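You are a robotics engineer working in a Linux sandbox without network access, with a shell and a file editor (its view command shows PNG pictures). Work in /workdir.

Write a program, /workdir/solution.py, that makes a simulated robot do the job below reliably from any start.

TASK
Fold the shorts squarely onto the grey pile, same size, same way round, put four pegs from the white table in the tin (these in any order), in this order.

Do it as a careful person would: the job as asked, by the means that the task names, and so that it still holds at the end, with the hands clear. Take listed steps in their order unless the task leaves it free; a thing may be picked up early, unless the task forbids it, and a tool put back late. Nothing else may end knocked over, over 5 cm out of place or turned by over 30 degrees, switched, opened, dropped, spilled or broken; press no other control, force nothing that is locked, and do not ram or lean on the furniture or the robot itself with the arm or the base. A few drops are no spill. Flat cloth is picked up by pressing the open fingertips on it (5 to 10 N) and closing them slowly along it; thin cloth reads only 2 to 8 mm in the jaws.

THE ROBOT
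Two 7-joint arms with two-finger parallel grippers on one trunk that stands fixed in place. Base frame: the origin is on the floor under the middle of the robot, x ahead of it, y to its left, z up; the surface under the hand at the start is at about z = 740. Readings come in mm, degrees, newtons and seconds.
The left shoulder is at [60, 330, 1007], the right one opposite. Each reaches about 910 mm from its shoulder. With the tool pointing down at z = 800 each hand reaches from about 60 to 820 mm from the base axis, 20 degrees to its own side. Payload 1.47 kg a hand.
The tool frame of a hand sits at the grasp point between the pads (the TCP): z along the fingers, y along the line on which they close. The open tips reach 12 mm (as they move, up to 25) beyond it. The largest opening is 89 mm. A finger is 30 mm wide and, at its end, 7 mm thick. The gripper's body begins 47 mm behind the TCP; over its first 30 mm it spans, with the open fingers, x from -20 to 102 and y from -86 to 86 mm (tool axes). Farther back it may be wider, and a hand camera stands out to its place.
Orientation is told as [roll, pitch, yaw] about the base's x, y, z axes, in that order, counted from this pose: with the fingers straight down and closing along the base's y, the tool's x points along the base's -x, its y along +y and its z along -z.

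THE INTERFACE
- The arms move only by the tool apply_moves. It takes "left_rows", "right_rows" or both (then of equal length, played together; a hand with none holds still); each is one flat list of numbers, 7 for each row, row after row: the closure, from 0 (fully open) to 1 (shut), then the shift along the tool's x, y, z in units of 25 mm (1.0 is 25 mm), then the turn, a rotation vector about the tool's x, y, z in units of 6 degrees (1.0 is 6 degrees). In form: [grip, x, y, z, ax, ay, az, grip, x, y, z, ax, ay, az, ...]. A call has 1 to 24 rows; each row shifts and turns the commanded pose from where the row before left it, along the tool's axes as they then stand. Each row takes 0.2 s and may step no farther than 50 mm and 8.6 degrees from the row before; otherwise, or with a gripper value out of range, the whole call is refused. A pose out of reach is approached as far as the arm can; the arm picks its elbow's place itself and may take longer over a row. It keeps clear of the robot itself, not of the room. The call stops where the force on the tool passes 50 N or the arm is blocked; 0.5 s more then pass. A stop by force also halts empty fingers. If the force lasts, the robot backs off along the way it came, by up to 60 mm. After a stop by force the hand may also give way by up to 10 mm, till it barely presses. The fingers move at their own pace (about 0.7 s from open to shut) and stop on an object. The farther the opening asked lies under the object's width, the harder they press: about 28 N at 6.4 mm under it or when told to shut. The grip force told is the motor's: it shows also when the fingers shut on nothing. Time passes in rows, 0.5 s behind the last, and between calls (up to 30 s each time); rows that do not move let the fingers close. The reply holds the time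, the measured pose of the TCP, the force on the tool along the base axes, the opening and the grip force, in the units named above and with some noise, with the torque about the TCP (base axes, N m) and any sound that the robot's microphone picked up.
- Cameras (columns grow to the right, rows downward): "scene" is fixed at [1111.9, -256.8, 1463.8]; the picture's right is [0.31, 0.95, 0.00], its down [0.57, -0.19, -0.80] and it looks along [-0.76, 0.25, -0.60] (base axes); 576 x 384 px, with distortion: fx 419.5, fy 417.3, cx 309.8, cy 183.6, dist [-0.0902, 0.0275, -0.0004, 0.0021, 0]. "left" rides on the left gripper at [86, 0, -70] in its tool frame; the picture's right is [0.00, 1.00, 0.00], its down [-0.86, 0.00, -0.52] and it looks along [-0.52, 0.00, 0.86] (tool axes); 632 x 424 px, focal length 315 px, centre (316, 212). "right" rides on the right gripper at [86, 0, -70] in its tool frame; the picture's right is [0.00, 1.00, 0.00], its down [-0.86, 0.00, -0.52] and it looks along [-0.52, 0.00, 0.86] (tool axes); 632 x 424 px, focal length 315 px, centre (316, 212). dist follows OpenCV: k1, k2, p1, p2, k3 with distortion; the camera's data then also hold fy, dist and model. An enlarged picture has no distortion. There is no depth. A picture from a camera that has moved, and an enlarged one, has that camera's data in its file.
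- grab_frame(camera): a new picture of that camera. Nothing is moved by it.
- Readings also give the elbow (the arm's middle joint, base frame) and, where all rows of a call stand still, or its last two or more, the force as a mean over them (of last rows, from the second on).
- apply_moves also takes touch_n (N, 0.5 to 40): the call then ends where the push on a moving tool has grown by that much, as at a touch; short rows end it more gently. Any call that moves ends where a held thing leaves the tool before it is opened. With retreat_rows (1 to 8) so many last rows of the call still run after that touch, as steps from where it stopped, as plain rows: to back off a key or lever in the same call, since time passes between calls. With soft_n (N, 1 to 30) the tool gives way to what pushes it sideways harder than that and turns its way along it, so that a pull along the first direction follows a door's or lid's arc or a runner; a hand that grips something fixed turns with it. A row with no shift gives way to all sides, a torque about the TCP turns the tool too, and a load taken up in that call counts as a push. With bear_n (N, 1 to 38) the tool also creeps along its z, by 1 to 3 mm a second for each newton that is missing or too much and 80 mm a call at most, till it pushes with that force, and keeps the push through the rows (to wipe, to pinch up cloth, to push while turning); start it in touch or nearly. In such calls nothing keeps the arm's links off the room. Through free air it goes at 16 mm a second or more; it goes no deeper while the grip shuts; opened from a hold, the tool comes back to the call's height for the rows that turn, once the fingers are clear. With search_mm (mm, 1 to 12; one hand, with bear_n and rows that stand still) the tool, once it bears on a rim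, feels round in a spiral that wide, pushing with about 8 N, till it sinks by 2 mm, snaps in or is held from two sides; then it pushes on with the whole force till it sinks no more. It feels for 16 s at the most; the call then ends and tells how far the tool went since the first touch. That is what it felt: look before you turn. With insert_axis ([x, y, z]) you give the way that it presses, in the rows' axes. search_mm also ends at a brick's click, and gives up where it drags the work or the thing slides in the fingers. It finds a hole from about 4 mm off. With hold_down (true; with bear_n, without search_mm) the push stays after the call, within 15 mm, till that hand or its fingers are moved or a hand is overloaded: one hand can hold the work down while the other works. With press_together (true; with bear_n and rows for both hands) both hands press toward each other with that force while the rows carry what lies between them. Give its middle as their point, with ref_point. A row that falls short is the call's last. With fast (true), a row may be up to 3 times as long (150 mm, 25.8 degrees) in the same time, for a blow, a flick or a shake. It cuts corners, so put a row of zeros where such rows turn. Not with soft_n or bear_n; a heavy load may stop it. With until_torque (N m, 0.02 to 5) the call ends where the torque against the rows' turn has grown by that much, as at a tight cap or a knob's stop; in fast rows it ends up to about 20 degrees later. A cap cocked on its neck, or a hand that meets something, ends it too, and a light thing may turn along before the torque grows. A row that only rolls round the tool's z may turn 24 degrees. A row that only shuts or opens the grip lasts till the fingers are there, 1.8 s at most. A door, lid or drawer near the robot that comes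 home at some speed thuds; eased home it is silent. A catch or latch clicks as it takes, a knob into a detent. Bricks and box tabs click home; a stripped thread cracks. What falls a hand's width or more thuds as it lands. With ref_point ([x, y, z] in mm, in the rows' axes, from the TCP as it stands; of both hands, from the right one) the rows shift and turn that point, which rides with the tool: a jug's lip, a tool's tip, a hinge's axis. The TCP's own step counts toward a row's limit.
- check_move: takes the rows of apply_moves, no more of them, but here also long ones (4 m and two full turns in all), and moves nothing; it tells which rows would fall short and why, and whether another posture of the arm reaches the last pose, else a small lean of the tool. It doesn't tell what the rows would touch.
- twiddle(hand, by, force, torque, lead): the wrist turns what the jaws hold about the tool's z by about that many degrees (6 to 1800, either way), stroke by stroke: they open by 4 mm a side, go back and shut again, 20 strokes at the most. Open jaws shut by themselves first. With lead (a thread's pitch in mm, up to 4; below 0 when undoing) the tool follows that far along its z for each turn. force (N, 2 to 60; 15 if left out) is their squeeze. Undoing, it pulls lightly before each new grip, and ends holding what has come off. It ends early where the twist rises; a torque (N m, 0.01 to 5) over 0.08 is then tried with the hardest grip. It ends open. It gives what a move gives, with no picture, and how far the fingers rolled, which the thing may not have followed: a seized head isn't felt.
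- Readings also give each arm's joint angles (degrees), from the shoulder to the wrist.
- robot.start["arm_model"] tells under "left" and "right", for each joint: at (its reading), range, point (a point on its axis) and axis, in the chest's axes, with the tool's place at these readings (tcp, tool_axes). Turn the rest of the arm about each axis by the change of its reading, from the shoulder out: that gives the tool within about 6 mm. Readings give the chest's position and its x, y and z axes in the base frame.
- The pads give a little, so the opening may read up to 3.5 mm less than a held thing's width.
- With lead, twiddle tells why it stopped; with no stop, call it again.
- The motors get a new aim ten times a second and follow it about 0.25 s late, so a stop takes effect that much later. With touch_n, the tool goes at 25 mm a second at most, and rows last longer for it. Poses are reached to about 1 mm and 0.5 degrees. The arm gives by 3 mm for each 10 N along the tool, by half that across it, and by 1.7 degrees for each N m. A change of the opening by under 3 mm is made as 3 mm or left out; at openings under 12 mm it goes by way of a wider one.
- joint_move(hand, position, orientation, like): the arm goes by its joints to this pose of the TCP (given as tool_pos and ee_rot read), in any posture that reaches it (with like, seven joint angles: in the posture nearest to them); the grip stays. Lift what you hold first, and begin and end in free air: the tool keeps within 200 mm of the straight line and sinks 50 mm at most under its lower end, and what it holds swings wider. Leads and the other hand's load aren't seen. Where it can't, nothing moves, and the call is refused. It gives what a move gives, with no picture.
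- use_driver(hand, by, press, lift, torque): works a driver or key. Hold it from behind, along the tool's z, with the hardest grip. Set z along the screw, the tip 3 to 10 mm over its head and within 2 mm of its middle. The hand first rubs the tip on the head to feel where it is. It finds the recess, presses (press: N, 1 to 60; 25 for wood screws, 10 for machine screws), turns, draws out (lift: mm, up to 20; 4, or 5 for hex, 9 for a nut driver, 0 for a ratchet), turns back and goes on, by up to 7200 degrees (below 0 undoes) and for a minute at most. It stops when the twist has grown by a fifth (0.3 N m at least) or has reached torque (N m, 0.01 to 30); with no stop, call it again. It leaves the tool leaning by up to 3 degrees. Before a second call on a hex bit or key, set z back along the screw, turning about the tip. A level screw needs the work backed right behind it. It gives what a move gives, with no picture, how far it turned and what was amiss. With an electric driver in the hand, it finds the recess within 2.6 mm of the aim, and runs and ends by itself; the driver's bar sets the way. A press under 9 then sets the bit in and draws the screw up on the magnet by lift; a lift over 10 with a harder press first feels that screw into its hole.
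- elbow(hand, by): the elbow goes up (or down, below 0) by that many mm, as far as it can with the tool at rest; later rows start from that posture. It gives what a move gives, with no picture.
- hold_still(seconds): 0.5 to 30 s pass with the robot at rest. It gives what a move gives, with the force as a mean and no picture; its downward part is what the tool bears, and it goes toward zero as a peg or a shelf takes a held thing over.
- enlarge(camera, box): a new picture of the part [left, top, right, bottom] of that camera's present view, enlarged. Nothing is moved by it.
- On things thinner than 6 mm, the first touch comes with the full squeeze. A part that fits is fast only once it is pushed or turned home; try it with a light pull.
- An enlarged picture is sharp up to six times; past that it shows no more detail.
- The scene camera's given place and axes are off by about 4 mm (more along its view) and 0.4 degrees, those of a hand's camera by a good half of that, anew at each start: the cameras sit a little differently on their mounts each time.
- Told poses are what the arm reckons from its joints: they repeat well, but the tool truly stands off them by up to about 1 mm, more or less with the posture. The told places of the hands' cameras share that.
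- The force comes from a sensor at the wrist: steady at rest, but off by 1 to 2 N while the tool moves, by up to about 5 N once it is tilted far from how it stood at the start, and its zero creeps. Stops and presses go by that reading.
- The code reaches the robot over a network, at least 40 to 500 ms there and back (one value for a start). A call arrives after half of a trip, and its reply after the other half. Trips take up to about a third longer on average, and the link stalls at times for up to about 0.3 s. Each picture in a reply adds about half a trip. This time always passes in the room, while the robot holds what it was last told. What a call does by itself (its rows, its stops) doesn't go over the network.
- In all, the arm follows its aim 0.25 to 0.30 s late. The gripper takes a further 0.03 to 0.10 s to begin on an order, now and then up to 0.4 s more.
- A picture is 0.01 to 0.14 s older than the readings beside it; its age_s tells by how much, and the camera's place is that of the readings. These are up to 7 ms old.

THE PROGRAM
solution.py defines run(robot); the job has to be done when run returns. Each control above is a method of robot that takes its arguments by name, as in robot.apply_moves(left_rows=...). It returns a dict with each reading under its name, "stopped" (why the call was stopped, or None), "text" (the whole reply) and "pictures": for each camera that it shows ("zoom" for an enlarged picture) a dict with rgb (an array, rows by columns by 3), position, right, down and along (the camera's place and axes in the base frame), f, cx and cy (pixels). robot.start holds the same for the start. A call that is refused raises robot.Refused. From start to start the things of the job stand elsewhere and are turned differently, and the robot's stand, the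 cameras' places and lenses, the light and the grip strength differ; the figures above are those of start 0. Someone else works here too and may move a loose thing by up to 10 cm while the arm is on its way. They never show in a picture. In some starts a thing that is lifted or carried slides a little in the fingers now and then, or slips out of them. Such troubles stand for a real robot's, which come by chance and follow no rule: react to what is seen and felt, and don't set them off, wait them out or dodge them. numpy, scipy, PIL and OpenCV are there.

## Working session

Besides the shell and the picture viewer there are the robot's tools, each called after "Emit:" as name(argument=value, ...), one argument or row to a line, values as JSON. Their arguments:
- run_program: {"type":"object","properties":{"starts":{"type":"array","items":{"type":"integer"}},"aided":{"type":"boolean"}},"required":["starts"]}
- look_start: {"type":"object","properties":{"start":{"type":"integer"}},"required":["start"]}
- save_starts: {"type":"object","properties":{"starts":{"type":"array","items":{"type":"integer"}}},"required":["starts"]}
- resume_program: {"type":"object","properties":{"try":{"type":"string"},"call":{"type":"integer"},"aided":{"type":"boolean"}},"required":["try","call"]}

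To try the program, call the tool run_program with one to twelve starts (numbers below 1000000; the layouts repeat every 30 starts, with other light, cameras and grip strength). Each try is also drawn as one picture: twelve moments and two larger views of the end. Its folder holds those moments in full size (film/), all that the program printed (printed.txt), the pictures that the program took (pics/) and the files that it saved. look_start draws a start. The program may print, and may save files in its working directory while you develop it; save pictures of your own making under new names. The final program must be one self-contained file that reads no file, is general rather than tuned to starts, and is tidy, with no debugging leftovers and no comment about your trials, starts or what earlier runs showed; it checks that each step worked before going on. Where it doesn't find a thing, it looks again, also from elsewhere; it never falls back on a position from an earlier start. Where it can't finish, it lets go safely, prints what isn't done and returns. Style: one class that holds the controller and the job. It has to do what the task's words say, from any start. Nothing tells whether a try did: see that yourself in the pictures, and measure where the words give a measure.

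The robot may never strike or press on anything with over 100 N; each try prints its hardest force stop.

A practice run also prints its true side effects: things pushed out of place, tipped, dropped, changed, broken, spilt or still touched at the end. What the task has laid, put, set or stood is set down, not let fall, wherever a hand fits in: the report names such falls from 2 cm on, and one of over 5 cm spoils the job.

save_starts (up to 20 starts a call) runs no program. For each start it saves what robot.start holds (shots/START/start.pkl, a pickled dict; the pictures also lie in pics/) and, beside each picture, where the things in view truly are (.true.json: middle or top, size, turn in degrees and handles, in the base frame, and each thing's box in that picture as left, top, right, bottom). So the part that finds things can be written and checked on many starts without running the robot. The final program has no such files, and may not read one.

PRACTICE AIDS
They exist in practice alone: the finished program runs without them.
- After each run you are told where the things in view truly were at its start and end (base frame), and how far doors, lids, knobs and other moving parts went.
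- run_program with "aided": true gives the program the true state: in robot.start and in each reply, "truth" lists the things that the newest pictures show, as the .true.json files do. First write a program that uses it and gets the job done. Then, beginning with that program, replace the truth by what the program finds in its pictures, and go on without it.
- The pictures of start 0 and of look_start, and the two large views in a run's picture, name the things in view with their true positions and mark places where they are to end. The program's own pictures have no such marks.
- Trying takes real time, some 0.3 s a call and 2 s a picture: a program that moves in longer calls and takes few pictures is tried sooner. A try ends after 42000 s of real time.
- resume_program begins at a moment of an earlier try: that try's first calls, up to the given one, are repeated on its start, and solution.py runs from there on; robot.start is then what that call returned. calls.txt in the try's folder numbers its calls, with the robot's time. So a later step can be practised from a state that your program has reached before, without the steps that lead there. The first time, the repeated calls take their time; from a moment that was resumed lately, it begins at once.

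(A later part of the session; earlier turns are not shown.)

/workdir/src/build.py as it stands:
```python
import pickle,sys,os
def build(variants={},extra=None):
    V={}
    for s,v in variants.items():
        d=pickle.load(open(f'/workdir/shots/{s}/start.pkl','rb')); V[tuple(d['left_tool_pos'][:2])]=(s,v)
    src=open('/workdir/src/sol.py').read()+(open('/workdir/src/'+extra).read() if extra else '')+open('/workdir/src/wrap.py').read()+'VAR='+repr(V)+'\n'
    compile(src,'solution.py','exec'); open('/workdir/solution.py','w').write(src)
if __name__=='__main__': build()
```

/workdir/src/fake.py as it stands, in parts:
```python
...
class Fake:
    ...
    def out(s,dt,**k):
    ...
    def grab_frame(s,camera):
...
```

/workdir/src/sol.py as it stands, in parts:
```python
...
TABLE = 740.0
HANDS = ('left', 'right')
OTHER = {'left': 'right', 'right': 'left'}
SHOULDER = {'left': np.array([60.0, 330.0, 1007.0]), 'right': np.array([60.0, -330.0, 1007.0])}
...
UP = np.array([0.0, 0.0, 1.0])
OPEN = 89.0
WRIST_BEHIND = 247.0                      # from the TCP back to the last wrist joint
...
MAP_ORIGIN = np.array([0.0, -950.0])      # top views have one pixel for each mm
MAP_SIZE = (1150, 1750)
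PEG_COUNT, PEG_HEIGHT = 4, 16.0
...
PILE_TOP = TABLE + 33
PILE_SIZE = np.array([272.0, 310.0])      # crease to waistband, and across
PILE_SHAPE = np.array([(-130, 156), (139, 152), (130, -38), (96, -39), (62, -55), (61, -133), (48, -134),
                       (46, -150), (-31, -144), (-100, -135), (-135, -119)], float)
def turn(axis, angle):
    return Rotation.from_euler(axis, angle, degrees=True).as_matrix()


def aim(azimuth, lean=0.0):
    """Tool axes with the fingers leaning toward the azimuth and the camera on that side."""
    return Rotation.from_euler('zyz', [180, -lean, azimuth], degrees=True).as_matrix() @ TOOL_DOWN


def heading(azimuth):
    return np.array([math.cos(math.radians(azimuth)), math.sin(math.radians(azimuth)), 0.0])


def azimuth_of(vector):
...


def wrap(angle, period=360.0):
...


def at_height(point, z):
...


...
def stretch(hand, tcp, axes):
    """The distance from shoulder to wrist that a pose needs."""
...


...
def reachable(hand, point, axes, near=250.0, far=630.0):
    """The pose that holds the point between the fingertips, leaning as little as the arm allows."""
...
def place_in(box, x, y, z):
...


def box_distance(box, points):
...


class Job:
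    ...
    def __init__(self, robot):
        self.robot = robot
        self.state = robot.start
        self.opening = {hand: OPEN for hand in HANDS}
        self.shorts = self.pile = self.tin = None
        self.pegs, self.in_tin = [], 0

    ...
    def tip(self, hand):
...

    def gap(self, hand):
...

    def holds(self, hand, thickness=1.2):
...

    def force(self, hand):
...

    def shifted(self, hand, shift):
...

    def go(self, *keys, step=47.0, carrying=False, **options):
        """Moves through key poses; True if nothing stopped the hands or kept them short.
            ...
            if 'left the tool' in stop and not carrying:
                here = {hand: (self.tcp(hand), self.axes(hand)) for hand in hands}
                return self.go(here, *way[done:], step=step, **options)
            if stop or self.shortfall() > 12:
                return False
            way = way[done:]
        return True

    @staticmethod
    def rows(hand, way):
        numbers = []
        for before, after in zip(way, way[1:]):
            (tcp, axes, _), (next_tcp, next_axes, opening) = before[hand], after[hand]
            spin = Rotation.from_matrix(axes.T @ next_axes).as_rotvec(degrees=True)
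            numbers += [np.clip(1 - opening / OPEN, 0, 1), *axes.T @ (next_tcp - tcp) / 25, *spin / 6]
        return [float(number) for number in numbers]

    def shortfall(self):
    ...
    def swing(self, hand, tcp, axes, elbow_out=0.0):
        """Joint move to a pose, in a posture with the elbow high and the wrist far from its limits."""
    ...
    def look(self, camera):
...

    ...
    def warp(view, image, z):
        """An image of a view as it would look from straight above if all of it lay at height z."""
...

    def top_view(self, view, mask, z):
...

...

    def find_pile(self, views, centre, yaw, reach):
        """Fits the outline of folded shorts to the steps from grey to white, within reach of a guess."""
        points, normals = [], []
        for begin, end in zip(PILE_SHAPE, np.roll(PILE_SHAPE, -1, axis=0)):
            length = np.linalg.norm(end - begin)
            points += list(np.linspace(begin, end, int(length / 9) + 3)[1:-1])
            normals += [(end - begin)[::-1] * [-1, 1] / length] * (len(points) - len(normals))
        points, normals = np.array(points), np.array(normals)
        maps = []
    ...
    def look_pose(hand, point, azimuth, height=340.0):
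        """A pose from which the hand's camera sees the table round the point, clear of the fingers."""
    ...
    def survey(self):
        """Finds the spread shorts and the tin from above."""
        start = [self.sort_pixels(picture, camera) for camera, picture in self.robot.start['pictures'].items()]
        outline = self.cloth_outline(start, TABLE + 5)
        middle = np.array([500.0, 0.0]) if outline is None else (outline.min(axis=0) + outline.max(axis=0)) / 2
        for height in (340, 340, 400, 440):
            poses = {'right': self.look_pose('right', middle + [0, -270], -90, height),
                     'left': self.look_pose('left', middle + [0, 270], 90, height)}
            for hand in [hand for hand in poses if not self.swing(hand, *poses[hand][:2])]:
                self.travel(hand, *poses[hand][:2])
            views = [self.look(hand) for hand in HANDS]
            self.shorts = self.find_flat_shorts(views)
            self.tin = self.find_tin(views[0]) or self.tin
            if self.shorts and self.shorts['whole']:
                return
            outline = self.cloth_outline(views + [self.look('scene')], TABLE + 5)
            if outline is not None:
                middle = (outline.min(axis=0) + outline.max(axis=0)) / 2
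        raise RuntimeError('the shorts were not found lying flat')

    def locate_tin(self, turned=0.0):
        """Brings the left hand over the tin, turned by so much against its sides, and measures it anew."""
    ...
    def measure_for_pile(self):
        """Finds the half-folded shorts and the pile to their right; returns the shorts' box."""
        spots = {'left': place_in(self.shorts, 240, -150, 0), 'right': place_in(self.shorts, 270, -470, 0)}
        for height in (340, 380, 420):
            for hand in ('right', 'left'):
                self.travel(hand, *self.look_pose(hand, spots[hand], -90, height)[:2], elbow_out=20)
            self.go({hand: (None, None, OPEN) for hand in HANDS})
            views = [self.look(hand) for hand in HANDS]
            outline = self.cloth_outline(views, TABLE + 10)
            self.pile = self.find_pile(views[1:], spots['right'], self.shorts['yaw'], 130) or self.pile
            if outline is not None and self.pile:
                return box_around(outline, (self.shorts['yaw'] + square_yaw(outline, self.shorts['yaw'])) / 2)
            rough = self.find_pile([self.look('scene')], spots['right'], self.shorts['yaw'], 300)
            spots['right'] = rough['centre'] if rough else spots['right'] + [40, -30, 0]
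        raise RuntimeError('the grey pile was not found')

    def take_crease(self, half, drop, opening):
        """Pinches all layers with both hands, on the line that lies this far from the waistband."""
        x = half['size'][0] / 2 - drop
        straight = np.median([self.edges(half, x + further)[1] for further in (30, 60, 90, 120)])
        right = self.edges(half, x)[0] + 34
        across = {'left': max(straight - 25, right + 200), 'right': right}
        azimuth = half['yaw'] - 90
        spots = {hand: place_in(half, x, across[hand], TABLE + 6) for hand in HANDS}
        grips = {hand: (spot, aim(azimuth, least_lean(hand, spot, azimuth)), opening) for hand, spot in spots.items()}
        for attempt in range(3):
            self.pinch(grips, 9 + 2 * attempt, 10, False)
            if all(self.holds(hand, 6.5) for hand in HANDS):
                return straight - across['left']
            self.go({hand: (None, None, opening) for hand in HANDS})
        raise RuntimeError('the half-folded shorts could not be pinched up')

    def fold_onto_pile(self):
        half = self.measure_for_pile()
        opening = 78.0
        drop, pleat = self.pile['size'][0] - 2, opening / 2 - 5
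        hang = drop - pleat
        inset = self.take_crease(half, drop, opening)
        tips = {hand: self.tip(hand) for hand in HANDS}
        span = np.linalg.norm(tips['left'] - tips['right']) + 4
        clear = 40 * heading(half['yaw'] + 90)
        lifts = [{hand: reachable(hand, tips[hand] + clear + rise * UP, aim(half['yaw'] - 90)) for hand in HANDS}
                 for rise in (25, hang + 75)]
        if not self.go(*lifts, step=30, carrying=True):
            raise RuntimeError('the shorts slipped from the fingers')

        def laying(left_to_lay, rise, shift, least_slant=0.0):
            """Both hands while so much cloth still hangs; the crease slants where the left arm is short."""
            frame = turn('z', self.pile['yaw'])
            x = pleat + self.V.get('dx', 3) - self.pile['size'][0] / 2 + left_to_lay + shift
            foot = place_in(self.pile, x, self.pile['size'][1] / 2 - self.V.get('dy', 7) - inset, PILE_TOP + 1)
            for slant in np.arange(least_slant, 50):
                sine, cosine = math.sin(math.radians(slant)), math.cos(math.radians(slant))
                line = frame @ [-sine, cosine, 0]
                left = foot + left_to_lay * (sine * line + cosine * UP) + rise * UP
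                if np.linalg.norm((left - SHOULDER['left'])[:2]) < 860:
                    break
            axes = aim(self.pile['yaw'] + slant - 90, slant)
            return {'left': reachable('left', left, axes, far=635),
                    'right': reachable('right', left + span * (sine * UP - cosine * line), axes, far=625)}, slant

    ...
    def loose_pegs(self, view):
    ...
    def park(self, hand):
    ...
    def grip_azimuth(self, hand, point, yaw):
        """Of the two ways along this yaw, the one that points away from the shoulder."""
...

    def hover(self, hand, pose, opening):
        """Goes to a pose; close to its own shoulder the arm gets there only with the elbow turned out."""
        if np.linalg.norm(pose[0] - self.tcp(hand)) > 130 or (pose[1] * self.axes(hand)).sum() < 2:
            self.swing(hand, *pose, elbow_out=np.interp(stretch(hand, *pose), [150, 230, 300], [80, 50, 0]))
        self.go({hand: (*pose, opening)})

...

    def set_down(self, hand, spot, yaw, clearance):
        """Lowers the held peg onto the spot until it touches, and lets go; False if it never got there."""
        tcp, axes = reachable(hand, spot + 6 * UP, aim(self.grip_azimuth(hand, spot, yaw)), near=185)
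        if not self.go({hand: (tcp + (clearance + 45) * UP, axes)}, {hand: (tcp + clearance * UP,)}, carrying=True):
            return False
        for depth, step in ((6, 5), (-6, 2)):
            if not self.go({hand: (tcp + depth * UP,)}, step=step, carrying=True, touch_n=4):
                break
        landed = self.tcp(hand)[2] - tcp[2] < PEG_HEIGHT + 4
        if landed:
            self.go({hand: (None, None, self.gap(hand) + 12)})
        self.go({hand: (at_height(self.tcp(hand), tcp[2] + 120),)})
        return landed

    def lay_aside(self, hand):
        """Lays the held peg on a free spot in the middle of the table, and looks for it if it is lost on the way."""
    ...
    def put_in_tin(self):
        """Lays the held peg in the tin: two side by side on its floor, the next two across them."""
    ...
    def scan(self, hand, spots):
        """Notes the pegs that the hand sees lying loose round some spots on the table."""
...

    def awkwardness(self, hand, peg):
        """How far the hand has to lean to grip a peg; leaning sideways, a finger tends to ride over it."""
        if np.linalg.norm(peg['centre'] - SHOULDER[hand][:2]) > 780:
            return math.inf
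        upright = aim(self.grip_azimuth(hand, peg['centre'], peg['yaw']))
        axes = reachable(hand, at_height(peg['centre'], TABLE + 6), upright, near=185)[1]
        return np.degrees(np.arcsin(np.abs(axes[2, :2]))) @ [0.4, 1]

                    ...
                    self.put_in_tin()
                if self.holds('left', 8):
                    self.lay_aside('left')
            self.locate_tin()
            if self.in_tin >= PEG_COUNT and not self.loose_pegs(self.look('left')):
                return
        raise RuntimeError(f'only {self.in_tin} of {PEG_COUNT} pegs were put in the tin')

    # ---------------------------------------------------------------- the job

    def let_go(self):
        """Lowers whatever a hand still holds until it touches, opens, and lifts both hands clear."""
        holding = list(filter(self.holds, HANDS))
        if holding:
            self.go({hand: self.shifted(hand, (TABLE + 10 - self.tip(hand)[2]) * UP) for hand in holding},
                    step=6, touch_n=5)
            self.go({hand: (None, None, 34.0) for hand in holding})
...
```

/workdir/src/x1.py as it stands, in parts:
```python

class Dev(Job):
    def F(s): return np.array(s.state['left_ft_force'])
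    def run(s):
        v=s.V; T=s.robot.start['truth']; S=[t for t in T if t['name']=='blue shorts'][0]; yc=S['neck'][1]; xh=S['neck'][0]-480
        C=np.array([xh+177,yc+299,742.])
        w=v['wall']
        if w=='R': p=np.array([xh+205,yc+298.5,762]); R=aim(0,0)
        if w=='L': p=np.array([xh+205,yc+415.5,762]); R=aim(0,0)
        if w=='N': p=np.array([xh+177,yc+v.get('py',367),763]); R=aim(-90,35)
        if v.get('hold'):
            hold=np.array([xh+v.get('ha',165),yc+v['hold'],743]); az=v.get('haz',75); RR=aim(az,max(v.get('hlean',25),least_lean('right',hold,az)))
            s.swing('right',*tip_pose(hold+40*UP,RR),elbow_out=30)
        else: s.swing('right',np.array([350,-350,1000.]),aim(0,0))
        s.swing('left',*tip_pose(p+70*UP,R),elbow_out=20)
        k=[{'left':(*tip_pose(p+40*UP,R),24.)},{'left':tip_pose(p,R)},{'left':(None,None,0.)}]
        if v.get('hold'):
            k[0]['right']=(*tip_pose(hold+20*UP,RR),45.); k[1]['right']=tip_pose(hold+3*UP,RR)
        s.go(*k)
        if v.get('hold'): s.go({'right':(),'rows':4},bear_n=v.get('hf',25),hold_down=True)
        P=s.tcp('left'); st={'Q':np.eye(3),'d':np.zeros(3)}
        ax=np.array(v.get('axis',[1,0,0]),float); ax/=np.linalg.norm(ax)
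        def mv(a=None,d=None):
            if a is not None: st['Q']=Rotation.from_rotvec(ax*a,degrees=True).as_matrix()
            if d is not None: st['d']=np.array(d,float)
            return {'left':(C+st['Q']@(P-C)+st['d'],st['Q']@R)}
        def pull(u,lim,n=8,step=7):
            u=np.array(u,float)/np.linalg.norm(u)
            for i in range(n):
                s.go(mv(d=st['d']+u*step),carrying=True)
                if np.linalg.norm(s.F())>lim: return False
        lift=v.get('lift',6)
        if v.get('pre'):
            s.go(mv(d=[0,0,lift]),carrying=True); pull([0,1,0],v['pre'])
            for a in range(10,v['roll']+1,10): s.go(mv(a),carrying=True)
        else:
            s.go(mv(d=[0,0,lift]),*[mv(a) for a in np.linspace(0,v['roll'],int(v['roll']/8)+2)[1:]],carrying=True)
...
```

View /workdir/tmp/a.png

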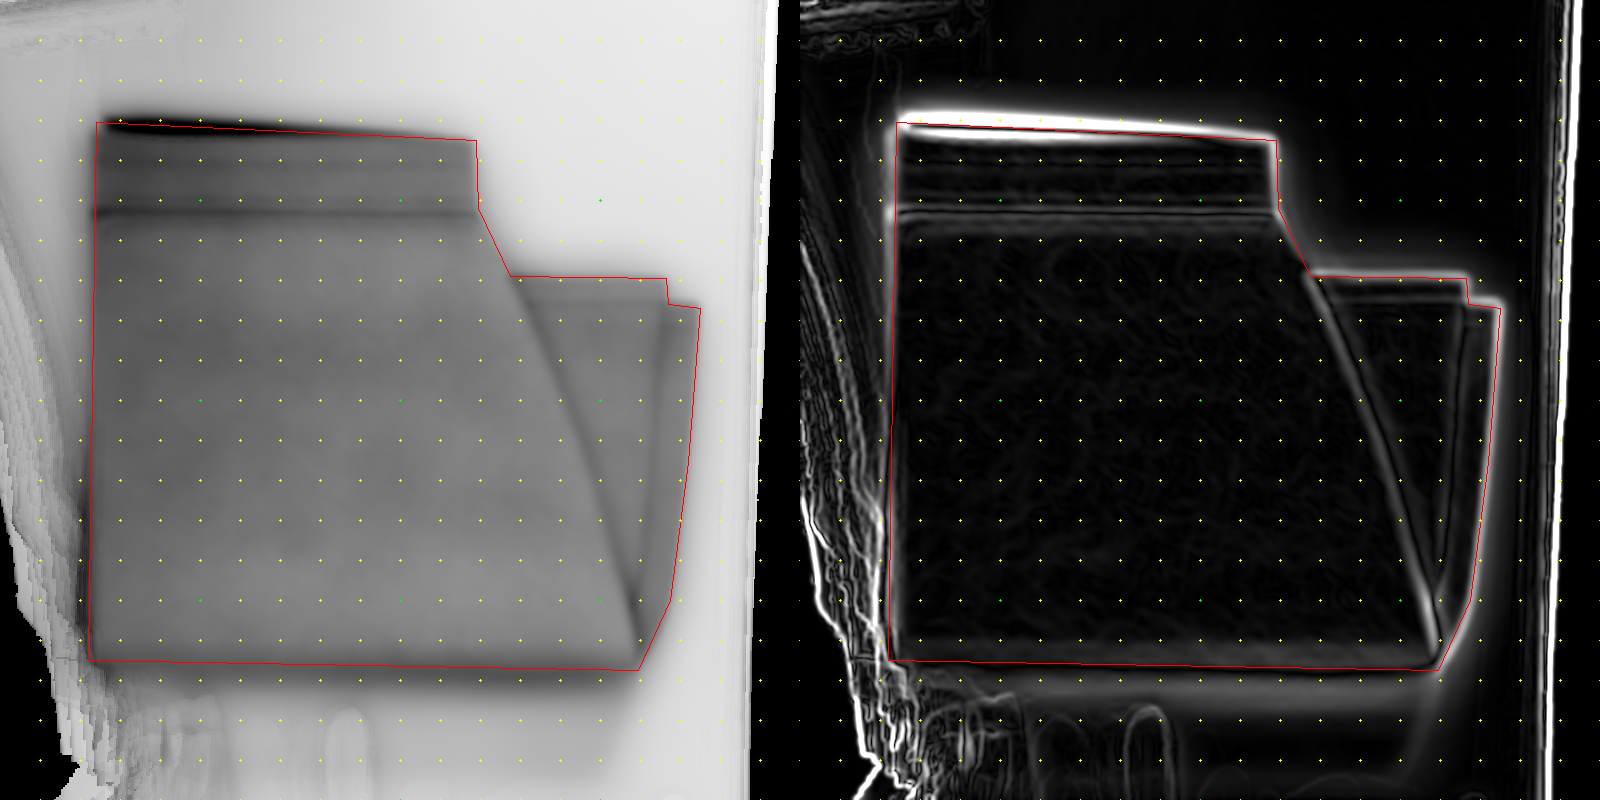

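```bash
cd /workdir; python - <<'E'
import re
new='''PILE_SHAPE = np.array([(-141, 157), (143, 153), (132, -38), (96, -39), (63, -55), (62, -133), (49, -134),
                       (47, -150), (-31, -144), (-100, -135), (-143, -117)], float)
'''
for f,g in (('src/sol.py','src/sol.py'),('src/sol_v4.py','src/sol_t.py')):
    s=open(f).read()
    s=re.sub(r'PILE_SHAPE = np.array.*?float\)\n',new,s,flags=re.S,count=1)
    open(g,'w').write(s)
E
python tmp/q3.py sol_t; python tmp/q3.py sol
```

```text
measure_for_pile ['right'] 213 [0.1 0.3 0.2 6.8] [1.8 1.8 0.5 0.7]
   015_start0 [[7.4, -2.9, -0.1, 6.5], [6.9, -3.3, -0.3, 6.5], [7.5, -3.0, -0.3, 6.4]]
   015_start20 [[-2.4, -8.4, 0.0, 5.6], [-0.9, -9.2, -0.4, 5.5], [-1.8, -8.4, -0.7, 5.6]]
   017_start33 [[2.0, -4.7, -0.1, 6.3], [8.1, -4.6, 0.1, 6.2], [1.0, -3.8, 0.2, 6.3]]
   018_start33 [[7.1, -5.2, 0.2, 6.4], [6.7, -4.5, 0.7, 6.3], [7.6, -4.8, 0.6, 6.4]]
fold_onto_pile ['right'] 132 [ 2.8 -5.9 -0.5  6.3] [2.5 1.9 0.6 0.6]
   012_start13 [[3.3, 2.0, -3.4, 6.5], [3.7, 2.5, -3.4, 6.5], [4.3, 1.8, -3.4, 6.5]]
   012_start16 [[3.2, 5.9, -3.0, 7.2], [2.8, 5.2, -3.3, 7.0], [3.4, 5.8, -3.0, 7.2]]
   015_start11 [[7.0, 2.6, -1.5, 5.2], [6.8, 3.0, -1.4, 5.2], [6.9, 3.4, -2.7, 5.0]]
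   015_start20 [[2.8, -9.1, -1.9, 5.6], [3.3, -9.1, -1.9, 5.6], [3.0, -8.8, -2.1, 5.7]]
   018_start14 [[4.1, -8.3, -1.1, 7.1], [3.8, -9.1, -1.1, 7.1], [4.4, -8.3, -0.7, 7.0]]
   018_start23 [[2.6, 0.7, -2.1, 6.7], [2.5, 2.6, -1.1, 6.8], [0.8, 1.7, -2.9, 6.7]]
fold_onto_pile ['left', 'right'] 132 [ 2.2 -4.5 -0.6  6.7] [2.1 3.8 1.  0.6]
measure_for_pile ['right'] 213 [0.1 0.3 0.2 6.8] [1.8 1.8 0.5 0.7]
   015_start0 [[7.4, -2.9, -0.3, 6.2], [6.9, -3.3, -0.5, 6.3], [7.5, -3.0, -0.2, 6.2]]
   018_start33 [[6.9, -3.2, 1.1, 6.2], [7.6, -3.4, 0.7, 6.2], [6.4, -2.9, 0.9, 6.2]]
fold_onto_pile ['right'] 132 [ 2.7 -4.2 -0.2  6. ] [2.6 1.6 0.7 0.6]
   012_start0 [[6.0, 3.6, -0.7, 7.1], [7.0, 4.0, -0.2, 7.1], [7.5, 4.3, -0.4, 7.1]]
   012_start16 [[3.2, 5.9, -3.0, 7.2], [2.8, 5.2, -3.0, 7.2], [3.4, 5.8, -3.1, 7.2]]
   012_start20 [[-0.2, 0.5, -0.9, 5.3], [3.0, -1.7, -2.3, 5.3], [2.0, -1.3, -2.1, 5.2]]
   015_start0 [[7.4, 4.1, 0.3, 7.1], [6.9, 4.3, -0.1, 7.2], [7.5, 4.1, 0.1, 7.1]]
   015_start11 [[7.0, 2.6, -1.5, 5.4], [7.8, 2.9, -1.6, 5.3], [6.9, 2.4, -1.7, 5.3]]
   017_start123 [[0.1, -4.0, 1.2, 6.2], [-1.3, -3.4, 1.6, 6.2], [-0.3, -2.9, 2.3, 6.3]]
   017_start93 [[-2.8, -4.1, 2.1, 6.3], [-2.7, -4.3, 2.5, 6.3], [-2.7, -3.5, 2.3, 6.3]]
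   018_start20 [[3.6, -4.1, -2.0, 5.4], [2.5, -1.7, -2.8, 5.4], [3.7, -3.5, -1.9, 5.4]]
fold_onto_pile ['left', 'right'] 132 [ 2.2 -2.  -0.2  6.6] [2.4 3.2 1.1 0.7]
```

```bash
cd /workdir; python - <<'E'
import re
s=open('src/sol.py').read()
def rep(a,b,n=1):
    global s
    assert s.count(a)>=1,a
    s=s.replace(a,b) if n==0 else s.replace(a,b,n)
def between(a,b,new):
    global s
    i=s.index(a); j=s.index(b,i); s=s[:i]+new+s[j:]
between('    def find_pile(','    @staticmethod\n    def look_pose','''    def find_pile(self, view, centre, yaw, reach):
        """Fits the outline of folded shorts to the steps from grey to white, within reach of a guess."""
        points, normals = [], []
        for begin, end in zip(PILE_SHAPE, np.roll(PILE_SHAPE, -1, axis=0)):
            length = np.linalg.norm(end - begin)
            points += list(np.linspace(begin, end, int(length / 9) + 3)[1:-1])
            normals += [(end - begin)[::-1] * [-1, 1] / length] * (len(points) - len(normals))
        points, normals = np.array(points), np.array(normals)
        plain = cv2.erode(self.top_view(view, view['plain'], PILE_TOP - 4), np.ones((3, 3), np.uint8))
        level = np.where(plain, cv2.blur(self.warp(view, view['level'], PILE_TOP - 4), (3, 3)), np.nan)

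        def level_at(places):
            x, y = np.clip(np.rint(places - MAP_ORIGIN).astype(int), 0, np.array(MAP_SIZE) - 1).T
            return level[y, x]

        def fit(centres, angle, band):
            outside, inside = (level_at((points + side * normals) @ turn('z', -angle)[:2, :2] + centres[:, None])
                               for side in (band, -band))
            scores = np.nan_to_num(np.clip(outside - inside, -0.1, 0.3)).mean(axis=0) / 0.3
            return scores.max(), angle, centres[scores.argmax()]

        for span, pitch, swivel, band in ((reach, 10, 4, 9), (12, 3, 1, 5), (3, 1, 0.3, 3)):
            steps = np.arange(-span, span + 1, pitch)
            centres = np.asarray(centre[:2]) + np.array(list(itertools.product(steps, steps)))
            score, yaw, centre = max((fit(centres, yaw + k * swivel, band) for k in range(-4, 5)), key=lambda f: f[0])
        return {'centre': centre, 'yaw': yaw, 'size': PILE_SIZE, 'score': score} if score > 0.25 else None

''')
rep("self.find_pile(views[1:], spots","self.find_pile(views[1], spots")
rep("self.find_pile([self.look('scene')], spots","self.find_pile(self.look('scene'), spots")
rep('''        views = [self.look(hand) for hand in HANDS]
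        self.pile = self.find_pile(views, self.pile['centre'], self.pile['yaw'], 110) or self.pile
''','''        self.follow_pile()
''')
rep('''    def fold_onto_pile(self):''','''    def follow_pile(self):
        """Notes if the pile has moved; from its right, where the camera now is, its side makes it seem nearer."""
        seen = self.find_pile(self.look('right'), self.pile['centre'], self.pile['yaw'], 110)
        if seen:
            seen['centre'] = place_in(seen, -2, 6, 0)[:2]
            if np.linalg.norm(seen['centre'] - self.pile['centre']) > 9 or abs(seen['yaw'] - self.pile['yaw']) > 2.5:
                self.pile = seen

    def fold_onto_pile(self):''')
rep("return straight - across['left']","return across['left']")
rep('''"""Pinches all layers with both hands, on the line that lies this far from the waistband."""''',
    '''"""Pinches all layers with both hands, this far from the waistband; returns the left grip's place across."""''')
rep("inset = self.take_crease(half, drop, opening)","across = self.take_crease(half, drop, opening)")
rep("self.pile['size'][1] / 2 - self.V.get('dy', 7) - inset","across + self.V.get('dy', -1)")

between('    def hover(','    def set_down(','''    def peg_grip(self, hand, peg, azimuth=None):
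        """The least awkward grip on a peg, and how awkward it is: leaning sideways, a finger tends to ride over it."""
        if azimuth is None:
            azimuth = self.grip_azimuth(hand, peg['centre'], peg['yaw'])
        tilt = sum(14 * side for side in (1, -1)
                   if box_distance(self.pile, peg['centre'] + side * 60 * heading(azimuth + 90)[:2]) < 15)
        misses = sum(who == hand and np.linalg.norm(where - peg['centre']) < 40 for who, where in self.misses)
        choices = []
        for lean in (0, 15, 30):
            tcp, axes = reachable(hand, at_height(peg['centre'], TABLE + 6), aim(azimuth, lean) @ turn('x', tilt), 185)
            room = np.linalg.norm((tcp - WRIST_BEHIND * axes[:, 2] - SHOULDER[OTHER[hand]])[:2])
            awkward = np.degrees(np.arcsin(np.abs(axes[2, :2]))) @ [0.4, 1] + max(215 - room, 0) / 2 + 15 * misses
            choices.append((awkward + max(stretch(hand, tcp, axes) - 630, 0), tcp, axes))
        return min(choices, key=lambda choice: choice[0])

    def hover(self, hand, pose, opening):
        """Goes to a pose; close to its own shoulder the arm gets there only with the elbow turned out."""
        if np.linalg.norm(pose[0] - self.tcp(hand)) > 130 or (pose[1] * self.axes(hand)).sum() < 2:
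            self.swing(hand, *pose, elbow_out=np.interp(stretch(hand, *pose), [150, 230, 300], [80, 50, 0]))
        self.go({hand: (*pose, opening)})

    def close_in(self, hand, peg):
        """Hovers close above a peg, following it if it has been moved, and returns where it is now."""
        found = True
        for looks_left in (3, 2, 1, 0):
            axes = self.peg_grip(hand, peg)[2] @ turn('y', 0 if found else -12)
            above = at_height(peg['centre'], TABLE + (130 if found else 300))
            self.hover(hand, reachable(hand, above, axes, near=200), 60.0)
            nearest = min(self.loose_pegs(self.look(hand)), default=None,
                          key=lambda other: np.linalg.norm(other['centre'] - peg['centre']))
            if found and nearest and np.linalg.norm(nearest['centre'] - peg['centre']) < 40:
                if nearest['whole'] or not looks_left:
                    return nearest
            found, peg = nearest is not None, nearest or peg
        return None

    def grip_peg(self, hand, peg):
        """Grips a peg across its middle and lifts it."""
        facing = azimuth_of(self.axes(hand)[:, 1]) + 90
        _, tcp, axes = self.peg_grip(hand, peg, facing + wrap(peg['yaw'] - facing, 180))
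        back, slope = -axes[:, 2], np.abs(axes[2, :2]).sum()
        if not self.go({hand: (tcp + 70 * back, axes, 36.0)}, {hand: (tcp + 22 * back,)}):
            return self.go({hand: self.shifted(hand, 80 * UP)})
        self.go({hand: (tcp + 20 * slope * back,)}, step=5, touch_n=6)
        if np.linalg.norm(self.tcp(hand) - tcp) < 7 + 20 * slope:
            self.go({hand: (tcp + 10 * slope * back, None, 0.0), 'rows': 3})
        if self.gap(hand) > 30:
            self.go({hand: (None, None, 42.0)})
        self.go({hand: (tcp + 50 * back,)}, {hand: (tcp + 50 * back + 80 * UP,)}, carrying=True)

    def pick_peg(self, hand, peg):
        """Tries for a peg once more if it was moved or missed, and notes where a hand has failed."""
        for _ in range(2):
            seen = self.close_in(hand, peg)
            if seen is None:
                break
            self.grip_peg(hand, seen)
            if self.holds(hand, 8):
                return True
            peg = seen
        self.misses.append((hand, peg['centre']))
        return False

''')
between('    def awkwardness(','    # ---------------------------------------------------------------- the job','''    def hand_for(self, peg):
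        return 'right' if self.peg_grip('right', peg)[0] + 4 < self.peg_grip('left', peg)[0] else 'left'

    def gather_pegs(self):
        """The left hand fills the tin; the right hand first passes over the pegs that suit it better."""
        for attempt in range(5):
            self.pegs = []
            self.scan('left', [(220, 300), (480, 150)][:2 if attempt else 1])
            self.park('left')
            self.scan('right', [(120, -420), (150, -130), (480, -330)][:3 if attempt else 1])
            for peg in [peg for peg in self.pegs if self.hand_for(peg) == 'right']:
                if self.pick_peg('right', peg):
                    self.pegs = [other for other in self.pegs if other is not peg]
                    self.lay_aside('right')
            self.park('right')
            for peg in [peg for peg in self.pegs if self.hand_for(peg) == 'left']:
                if self.pick_peg('left', peg):
                    self.put_in_tin()
                if self.holds('left', 8):
                    self.lay_aside('left')
            self.locate_tin()
            if self.in_tin >= PEG_COUNT and not self.loose_pegs(self.look('left')):
                return
        raise RuntimeError(f'only {self.in_tin} of {PEG_COUNT} pegs were put in the tin')

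''')
rep("self.pegs, self.in_tin = [], 0","self.pegs, self.misses, self.in_tin = [], [], 0")
open('src/sol.py','w').write(s)
E
python - <<'E'
import sys; sys.path.insert(0,'/workdir/src')
from sol import *
print(aim(0,12).round(2)); print((aim(0)@turn('y',-12)).round(2)); print((aim(0)@turn('y',12)).round(2))
E
cat src/fake.py | head -80
```

```text
[[ 0.98 -0.    0.21]
 [-0.   -1.   -0.  ]
 [ 0.21 -0.   -0.98]]
[[ 0.98 -0.   -0.21]
 [-0.   -1.    0.  ]
 [-0.21  0.   -0.98]]
[[ 0.98 -0.    0.21]
 [-0.   -1.   -0.  ]
 [ 0.21  0.   -0.98]]
"""kinematic stand-in with drawn pictures: checks flow, rows, reach and clearance"""
import sys,pickle,os,importlib.util,traceback,numpy as np,cv2
sys.path.insert(0,'/workdir/dev'); sys.path.insert(0,'/workdir/tmp')
from scipy.spatial.transform import Rotation as Rot
from kin import rot,R0,Arm
from clear import chain,sd
from lay import things
from vis import project
import base as B
def rect(c,yaw,l,w):
    return np.array([[1,1],[1,-1],[-1,-1],[-1,1]])*[l/2,w/2]@B.rz(yaw)[:2,:2].T+c[:2]
class Fake:
    class Refused(Exception): pass
    def __init__(s,st,m):
        s.m=m; s.start=pickle.load(open(f'/workdir/shots/{st}/start.pkl','rb')); T=things(st)
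        S=[t for t in T if t['name']=='blue shorts'][0]; s.o=np.array([S['neck'][0]-480,S['neck'][1]])
        P=sorted([t for t in T if t['name']=='folded grey shorts'],key=lambda t:-t['centre'][2]); s.pile=np.array(P[0]['centre'][:2]) if P else s.o+[250,-470]
        t=[t for t in T if t['name']=='tin']; s.tin=(np.array(t[0]['centre'][:2]),t[0]['yaw']) if t else (s.o+[235,357],-90)
        s.pegs=[]
        for t in T:
            if t['name']=='peg' and all(np.linalg.norm(p[0][:2]-t['centre'][:2])>5 for p in s.pegs): s.pegs.append([np.array(t['centre'],float),t['yaw'],None])
        s.l={k:v for k,v in s.start.items() if k not in('pictures','truth','arm_model')}
        s.P={h:(np.array(s.l[h+'_tool_pos']),rot(*s.l[h+'_ee_rot'])) for h in('left','right')}
        s.A={h:Arm(s.start,h) for h in s.P}; s.q={h:np.array(s.l[h+'_joint angles']) for h in s.P}; s.stage=0
    def out(s,dt,**k):
        s.l=dict(s.l); s.l['time']+=dt; s.l['stopped']=None; s.l['text']=''; C={}
        for h,(p,R) in s.P.items():
            s.l[h+'_tool_pos']=p.tolist(); s.l[h+'_ee_rot']=Rot.from_matrix(R@R0).as_euler('xyz',degrees=True).tolist(); s.l[h+'_joint angles']=s.q[h].tolist()
            C[h]=chain(s.A[h],s.q[h]); s.l[h+'_elbow']=C[h]['up2'][1].tolist()
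        r={**s.l,**k}
        d=min((sd(C['left'][a],C['right'][b])-(55 if a in('cam','hand','fing') and b in('cam','hand','fing') else 90 if 'cam' in(a,b) else 125),a,b) for a in C['left'] for b in C['right'])
        if d[0]<0: r['reach clear']=f'{d[0]:.0f} {d[1]} {d[2]}'
        return r
    def joint_move(s,hand,position,orientation,like=None):
        s.P[hand]=(np.array(position),rot(*orientation)); s.q[hand],e,a=s.A[hand].ik(*s.P[hand],like,200)
        return s.out(3.5,**({'reach':f'jm {e:.0f} {a:.0f}'} if e>2 else {}))
    def apply_moves(s,left_rows=None,right_rows=None,**k):
        x={}; st=[f.name for f in traceback.extract_stack()]; slow=0
        for h,rows in(('left',left_rows),('right',right_rows)):
            if not rows: continue
            rows=np.array(rows).reshape(-1,7); n=len(rows); assert n<=24
            for i,r in enumerate(rows):
                assert np.linalg.norm(r[1:4])<=2 and np.linalg.norm(r[4:])*6<=8.6 and 0<=r[0]<=1,(h,r)
                if 'touch_n' in k: slow+=max(np.linalg.norm(r[1:4])-0.2,0)
                p,R=s.P[h]; s.P[h]=(p+R@r[1:4]*25,R@Rot.from_rotvec(r[4:]*6,degrees=True).as_matrix())
                s.q[h],e,a=s.A[h].ik(*s.P[h],s.q[h],25)
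                if e>3: x[h+' reach']=f'row {i} off {e:.0f} q={s.q[h].round()}'
                g=89*(1-r[0]); tip=s.P[h][0]+22*s.P[h][1][:,2]; az=np.degrees(np.arctan2(*s.P[h][1][1::-1,1]))+90
                for pg in s.pegs:
                    if pg[2] is None and g<18<s.l[h+'_finger_gap'] and np.linalg.norm(pg[0]-tip)<14: pg[2]=(h,pg[1]-az,pg[0]-tip)
                    if pg[2] and pg[2][0]==h:
                        pg[0]=tip+pg[2][2]; pg[1]=az+pg[2][1]
                        if g>19: pg[2]=None
                        else: g=18
                s.l[h+'_finger_gap']=max(g,3.5 if 'fold_lengthwise' in st or 'draw_tin_off' in st else 9 if 'fold_onto_pile' in st else 0)
        if 'draw_tin_off' in st and k.get('touch_n')==3: s.tin=(s.tin[0]+[0,30],s.tin[1])
        if 'fold_onto_pile' in st: s.stage=max(s.stage,2 if s.l['left_finger_gap']<12 else 3 if s.stage==2 else 1)
        return s.out(0.2*n+0.7+slow,**x)
    def check_move(s,**k): return {'text':''}
    def grab_frame(s,camera):
        p=dict(s.start['pictures'][camera])
        if camera!='scene':
            x,R=s.P[camera]; p.update(position=x+R@[86,0,-70],right=R[:,1],down=R@[-0.857,0,-0.515],along=R@[-0.515,0,0.857])
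        im=np.full_like(p['rgb'],(140,90,60))
        def poly(P,z,c,hull=False):
            P=np.vstack([np.linspace(a,b,12) for a,b in zip(P,np.roll(P,-1,0))]); zs=np.atleast_1d(z)
            u,v,w=project(p,np.vstack([np.c_[P,np.full(len(P),zz)] for zz in zs])); k=w>25
            if k.sum()<3: return
            U=np.clip(np.c_[u-.5,v-.5][k]*8,-9e4,9e4).astype(np.int32); cv2.fillPoly(im,[cv2.convexHull(U) if hull else U],c,shift=3)
        poly(np.array([[-45,470],[660,470],[660,-650],[-45,-650]])+s.o,740,(190,190,190),True)
        half=np.array([(0,-25)]+[(a,-B.W(a)) for a in(0,155,180,280,330,380,430,480)]+[(480,0),(187,0)])
        if s.stage<2: poly(half+s.o,745,(50,110,160))
        if s.stage<1: poly(half*[1,-1]+s.o,745,(50,110,160))
        poly(s.m.PILE_SHAPE+s.pile,769,(115,115,118))
        if s.stage>2: poly(s.m.PILE_SHAPE+s.pile,783,(50,110,160))
        poly(rect(*s.tin,120,120),[740,785],(180,50,35),True)
        for c,y,_ in s.pegs: poly(rect(c,y,70,19),[c[2]-8,c[2]+8],(200,175,30),True)
        p['rgb']=im
        return {'pictures':{camera:p}}
if __name__=='__main__':
```

```bash
cd /workdir; sed -i "s/turn('y', 0 if found else -12)/turn('y', 0 if found else 12)/" src/sol.py; grep -h "left the tool" runs/0*/log.txt | sed 's/^\[[0-9]*\] //; s/ t=.*//' | sort | uniq -c; grep "left the tool" runs/01*/log.txt | grep -v "pinch\|peg\|tin" | cut -c1-200; python src/fake.py 0 14 20 24 27 8 2>&1 | tail -30
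```

```text
     19 
      2 close
      2 fold_lengthwise>free_from_tin
     16 fold_onto_pile>take_crease>pinch
     12 free_shorts>draw_tin_off
      1 gather_pegs>lay_aside JM
      6 gather_pegs>pick_peg
      4 gather_pegs>put_in_tin>locate_tin JM
      1 gather_pegs>set_down
      1 pull
      1 up
runs/011_start0/log.txt:[13]  t=24.6 stopped in row 4 (right hand): the held thing left the tool; the commanded pose is now the | l [500,335,856] f=[0,0,0] gap=66.8 q=[3,-3,-4,138,-2,36,1] | r [494,10
runs/011_start10/log.txt:[17]  t=31.5 stopped in row 4 (right hand): the held thing left the tool; the commanded pose is now the | l [450,384,855] f=[0,0,0] gap=67.0 q=[0,-12,-8,147,-2,36,-6] | r [445
runs/011_start13/log.txt:[13]  t=27.1 stopped in row 4 (right hand): the held thing left the tool; the commanded pose is now the | l [453,288,851] f=[0,0,0] gap=66.9 q=[20,-10,-14,146,-8,37,13] | r [4
runs/011_start14/log.txt:[15]  t=27.1 stopped in row 4 (right hand): the held thing left the tool; the commanded pose is now the | l [412,476,845] f=[0,0,0] gap=49.7 q=[-24,-11,2,148,2,38,-24] | r [39
runs/011_start23/log.txt:[15]  t=24.7 stopped in row 3 (right hand): the held thing left the tool; the commanded pose is now the | l [450,363,831] f=[0,0,0] gap=28.8 q=[-49,2,28,137,38,57,-129] | r [4
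runs/011_start5/log.txt:[15]  t=29.8 stopped in row 4 (right hand): the held thing left the tool; the commanded pose is now the | l [407,382,849] f=[0,0,0] gap=67.5 q=[-9,-18,0,154,2,38,-10] | r [394,
runs/011_start7/log.txt:[13]  t=22.5 stopped in row 4 (right hand): the held thing left the tool; the commanded pose is now the | l [500,335,854] f=[0,0,0] gap=66.8 q=[4,-3,-4,138,-2,36,1] | r [494,10
runs/011_start8/log.txt:[14]  t=22.7 stopped in row 4 (right hand): the held thing left the tool; the commanded pose is now the | l [451,387,853] f=[0,0,0] gap=66.7 q=[-23,-11,14,146,5,37,-12] | r [44
runs/011_start9/log.txt:[15]  t=25.6 stopped in row 4 (right hand): the held thing left the tool; the commanded pose is now the | l [400,328,855] f=[0,0,0] gap=67.2 q=[0,-23,0,157,0,37,0] | r [396,79,
misfit [-2. -6.  2.  1.]
== 0 [325.  20.] t=224 in tin 4
misfit [-1. -4.  1. -0.]
== 14 [225.  70.] t=224 in tin 4
[105] gather_pegs>pick_peg>hover JM t=182.2  !!reach clear: -11 fl up
[106] gather_pegs>pick_peg>hover t=183.1  !!reach clear: -11 fl up
[108] gather_pegs>pick_peg t=184.6  !!reach clear: -30 fl base
[109] gather_pegs>pick_peg t=185.9  !!reach clear: -28 fl base
[110] gather_pegs>pick_peg t=187.2  !!reach clear: -27 fl base
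[111] gather_pegs>pick_peg t=188.5  !!reach clear: -27 fl up
misfit [-1. -5.  3.  0.]
== 20 [225. 120.] t=224 in tin 4
misfit [-1. -5.  2. -0.]
== 24 [225. 170.] t=169 in tin 4
misfit [-2. -6.  3.  2.]
== 27 [225. 170.] t=168 in tin 4
misfit [-1. -5.  2.  0.]
== 8 [275.  70.] t=245 in tin 4
```

```bash
cd /workdir; cat tmp/b.py; for s in 27 62 33 92; do grep -B1 "fold_onto_pile>peek" runs/018_start$s/log.txt | cut -c1-200; done; sed -n 28,38p runs/018_start27/calls.txt | cut -c1-150
```

```text
import sys; sys.path.insert(0,'/workdir/src')
from build import build
B=dict(wr=0.3,rel=((20,8),(50,30),(50,80)))
V={20:dict(),27:dict(),33:dict(),92:dict(),8:dict(),23:dict(),
22:dict(B),14:dict(B),62:dict(B),24:dict(B),17:dict(B),21:dict(B)}
build(V); print(list(V))
[31] fold_onto_pile t=67.7  | l [389,-159,795] f=[1,-1,1] gap=10.4 q=[40,34,19,98,-13,51,-30] | r [373,-373,794] f=[1,1,1] gap=10.4 q=[-3,-13,-5,159,-2,35,88]
[32] fold_onto_pile>peek pic left
[32] fold_onto_pile t=76.5  | l [454,-250,797] f=[0,-7,1] gap=7.7 q=[42,60,28,54,-25,70,-31] | r [420,-488,793] f=[2,7,0] gap=8.3 q=[-14,0,-10,144,0,35,74]
[33] fold_onto_pile>peek pic left
[31] fold_onto_pile t=71.5  | l [442,-206,794] f=[1,-1,1] gap=10.4 q=[34,50,31,74,-26,63,-27] | r [424,-410,794] f=[1,0,1] gap=8.8 q=[-22,-3,10,148,1,35,83]
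[32] fold_onto_pile>peek pic left
[32] fold_onto_pile t=76.5  | l [440,-261,795] f=[1,-2,1] gap=9.7 q=[46,61,24,51,-22,71,-29] | r [424,-468,793] f=[1,1,1] gap=7.6 q=[-13,0,-8,145,-1,35,74]
[33] fold_onto_pile>peek pic left
28 60.7 s grab_frame
29 61.1 s grab_frame
30 64.0 s apply_moves
31 67.7 s apply_moves
32 67.9 s grab_frame
33 70.2 s apply_moves
34 73.7 s apply_moves
35 73.9 s grab_frame
36 77.6 s joint_move
37 78.4 s apply_moves
38 78.6 s grab_frame
```

```bash
cd /workdir; cat src/build.py; cat > tmp/rel.py <<'E'
import sys
V=sys.argv[1]
dev='''
class Dev(Job):
    def rep(self,tag):
        l=self.robot.grab_frame(camera='scene'); T=l['truth']
        S=[t for t in T if t['name']=='blue shorts'][0]
        print(tag,'top',S['top_z'],'corners',np.array(S['corners']).astype(int).tolist(),'neck',S['neck'])
    def run(self):
        V=%s
        self.opening={h:0.0 for h in HANDS}
        tips={h:self.tip(h) for h in HANDS}
        yaw=azimuth_of(tips['left']-tips['right'])-90; back=-heading(yaw)
        self.rep('held')
        self.go({**{hand: (self.tcp(hand) + V.get('b',8) * back, None, V.get('o',32.0)) for hand in HANDS}, 'rows': 2},
                *[{hand: self.shifted(hand, far * back + rise * UP) for hand in HANDS}
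                  for far, rise in V.get('rel', ((15, 12), (45, 35), (45, 80)))], step=V.get('st',20))
        self.rep('released')
        for (dx,dy,op,f) in V.get('pat',()):
            def at(z): return {h:(*reachable(h,at_height(tips[h]-dx*back+dy*heading(yaw+90)*(1 if h=='left' else -1),z),aim(yaw-90),190,640),op) for h in HANDS}
            self.go(at(PILE_TOP+70),at(PILE_TOP+f),{'rows':3},step=15)
            print('forces',[self.force(h).round().tolist() for h in HANDS])
            self.go(at(PILE_TOP+70),step=15)
            self.rep('pat')
        mid=(tips['left']+tips['right'])/2-100*back
        self.go({'right':self.look_pose('right',mid,-90,350),'left':(*reachable('left',at_height(mid+[-80,330,0],TABLE+110),aim(-90,55)),OPEN)})
        self.misfit2()
    def misfit2(self):
        self.look('right'); self.look('left')
'''%V
s=open('/workdir/src/sol.py').read()+dev+'\nVAR={}\n'+open('/workdir/src/wrap.py').read()
open('/workdir/solution.py','w').write(s)
E
python tmp/rel.py "dict(pat=((-10,0,10.0,16),(-25,0,10.0,10)))"
```

```text
import pickle,sys,os
def build(variants={},extra=None):
    V={}
    for s,v in variants.items():
        d=pickle.load(open(f'/workdir/shots/{s}/start.pkl','rb')); V[tuple(d['left_tool_pos'][:2])]=(s,v)
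    src=open('/workdir/src/sol.py').read()+(open('/workdir/src/'+extra).read() if extra else '')+open('/workdir/src/wrap.py').read()+'VAR='+repr(V)+'\n'
    compile(src,'solution.py','exec'); open('/workdir/solution.py','w').write(src)
if __name__=='__main__': build()
```

Emit:
resume_program(
  try="018_start27",
  call=31,
  aided=true,
)

```text
start 27: the program ran to its end; ended at 82 s after 12 calls; force stops 0; side effects: none; picture: runs/019_start27/film.png
truly, at the start (base frame, mm): blue shorts middle [463.0, 170.0, 742.0], its own corners (two of the hem, then the upper outer ends) [[225.0, 488.0, 743.0], [226.0, -148.0, 744.0], [705.0, -29.0, 745.0], [704.0, 366.0, 749.0]], the middle of its top edge [705.0, 170.0, 742.0], 100% lying open; peg middle [248.0, -421.0, 748.0], turned -104.0 degrees; peg tin top [534.0, 558.0, 744.0], turned 92.0 degrees; peg middle [229.0, -214.0, 748.0], turned 75.0 degrees; peg middle [371.0, 526.0, 748.0], turned 158.0 degrees; peg middle [236.0, 530.0, 748.0], turned 41.0 degrees; tin middle [534.0, 558.0, 762.0], turned 92.0 degrees; folded grey shorts middle [466.0, -296.0, 765.0], turned -89.0 degrees; folded grey shorts middle [472.0, -289.0, 749.0], turned -91.0 degrees
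truly, at the end (base frame, mm): blue shorts middle [464.0, -270.0, 782.0], its own corners (two of the hem, then the upper outer ends) [[497.0, -424.0, 774.0], [557.0, -430.0, 763.0], [612.0, -332.0, 774.0], [604.0, -336.0, 794.0]], the middle of its top edge [615.0, -145.0, 790.0], 31% lying open; peg middle [248.0, -421.0, 748.0], turned -104.0 degrees; peg tin top [534.0, 558.0, 744.0], turned 92.0 degrees; peg middle [229.0, -214.0, 748.0], turned 75.0 degrees; peg middle [371.0, 526.0, 748.0], turned 158.0 degrees; peg middle [236.0, 530.0, 748.0], turned 41.0 degrees; folded grey shorts middle [478.0, -285.0, 764.0], turned -95.0 degrees; folded grey shorts middle [484.0, -280.0, 748.0], turned -98.0 degrees
truly, parts that move: kitchen scale tare button slides from 0 (shut) to 2 (open) mm: -0 at the start, -0 to -0 on the way, -0 at the end; kettle switch turns from 0 (shut) to 14 (open) degrees: -0 at the start, -0 to -0 on the way, -0 at the end
held top 824.0 corners [[359, -407, 782], [557, -430, 763], [615, -145, 785], [383, -134, 792]] neck [614.0, -146.0, 795.0]
released top 818.0 corners [[347, -409, 791], [557, -430, 762], [616, -144, 781], [367, -134, 812]] neck [615.0, -145.0, 791.0]
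forces [[-0.0, 0.0, 5.0], [-1.0, -0.0, 1.0]]
pat top 806.0 corners [[341, -410, 782], [557, -430, 763], [616, -144, 780], [362, -131, 796]] neck [615.0, -145.0, 791.0]
forces [[-2.0, -0.0, 7.0], [-1.0, 0.0, 2.0]]
pat top 803.0 corners [[340, -410, 778], [557, -430, 763], [616, -144, 780], [361, -131, 793]] neck [615.0, -145.0, 790.0]
```

```bash
cd /workdir; ls runs/019_start27; python dev/show.py 019 misfit2_right misfit2_left h=424
```

```text
calls.txt
film
film.png
log.txt
misfit2_left_12.pkl
misfit2_right_11.pkl
pics
printed.txt
rep_scene_1.pkl
rep_scene_3.pkl
rep_scene_6.pkl
rep_scene_9.pkl
solution.py
```

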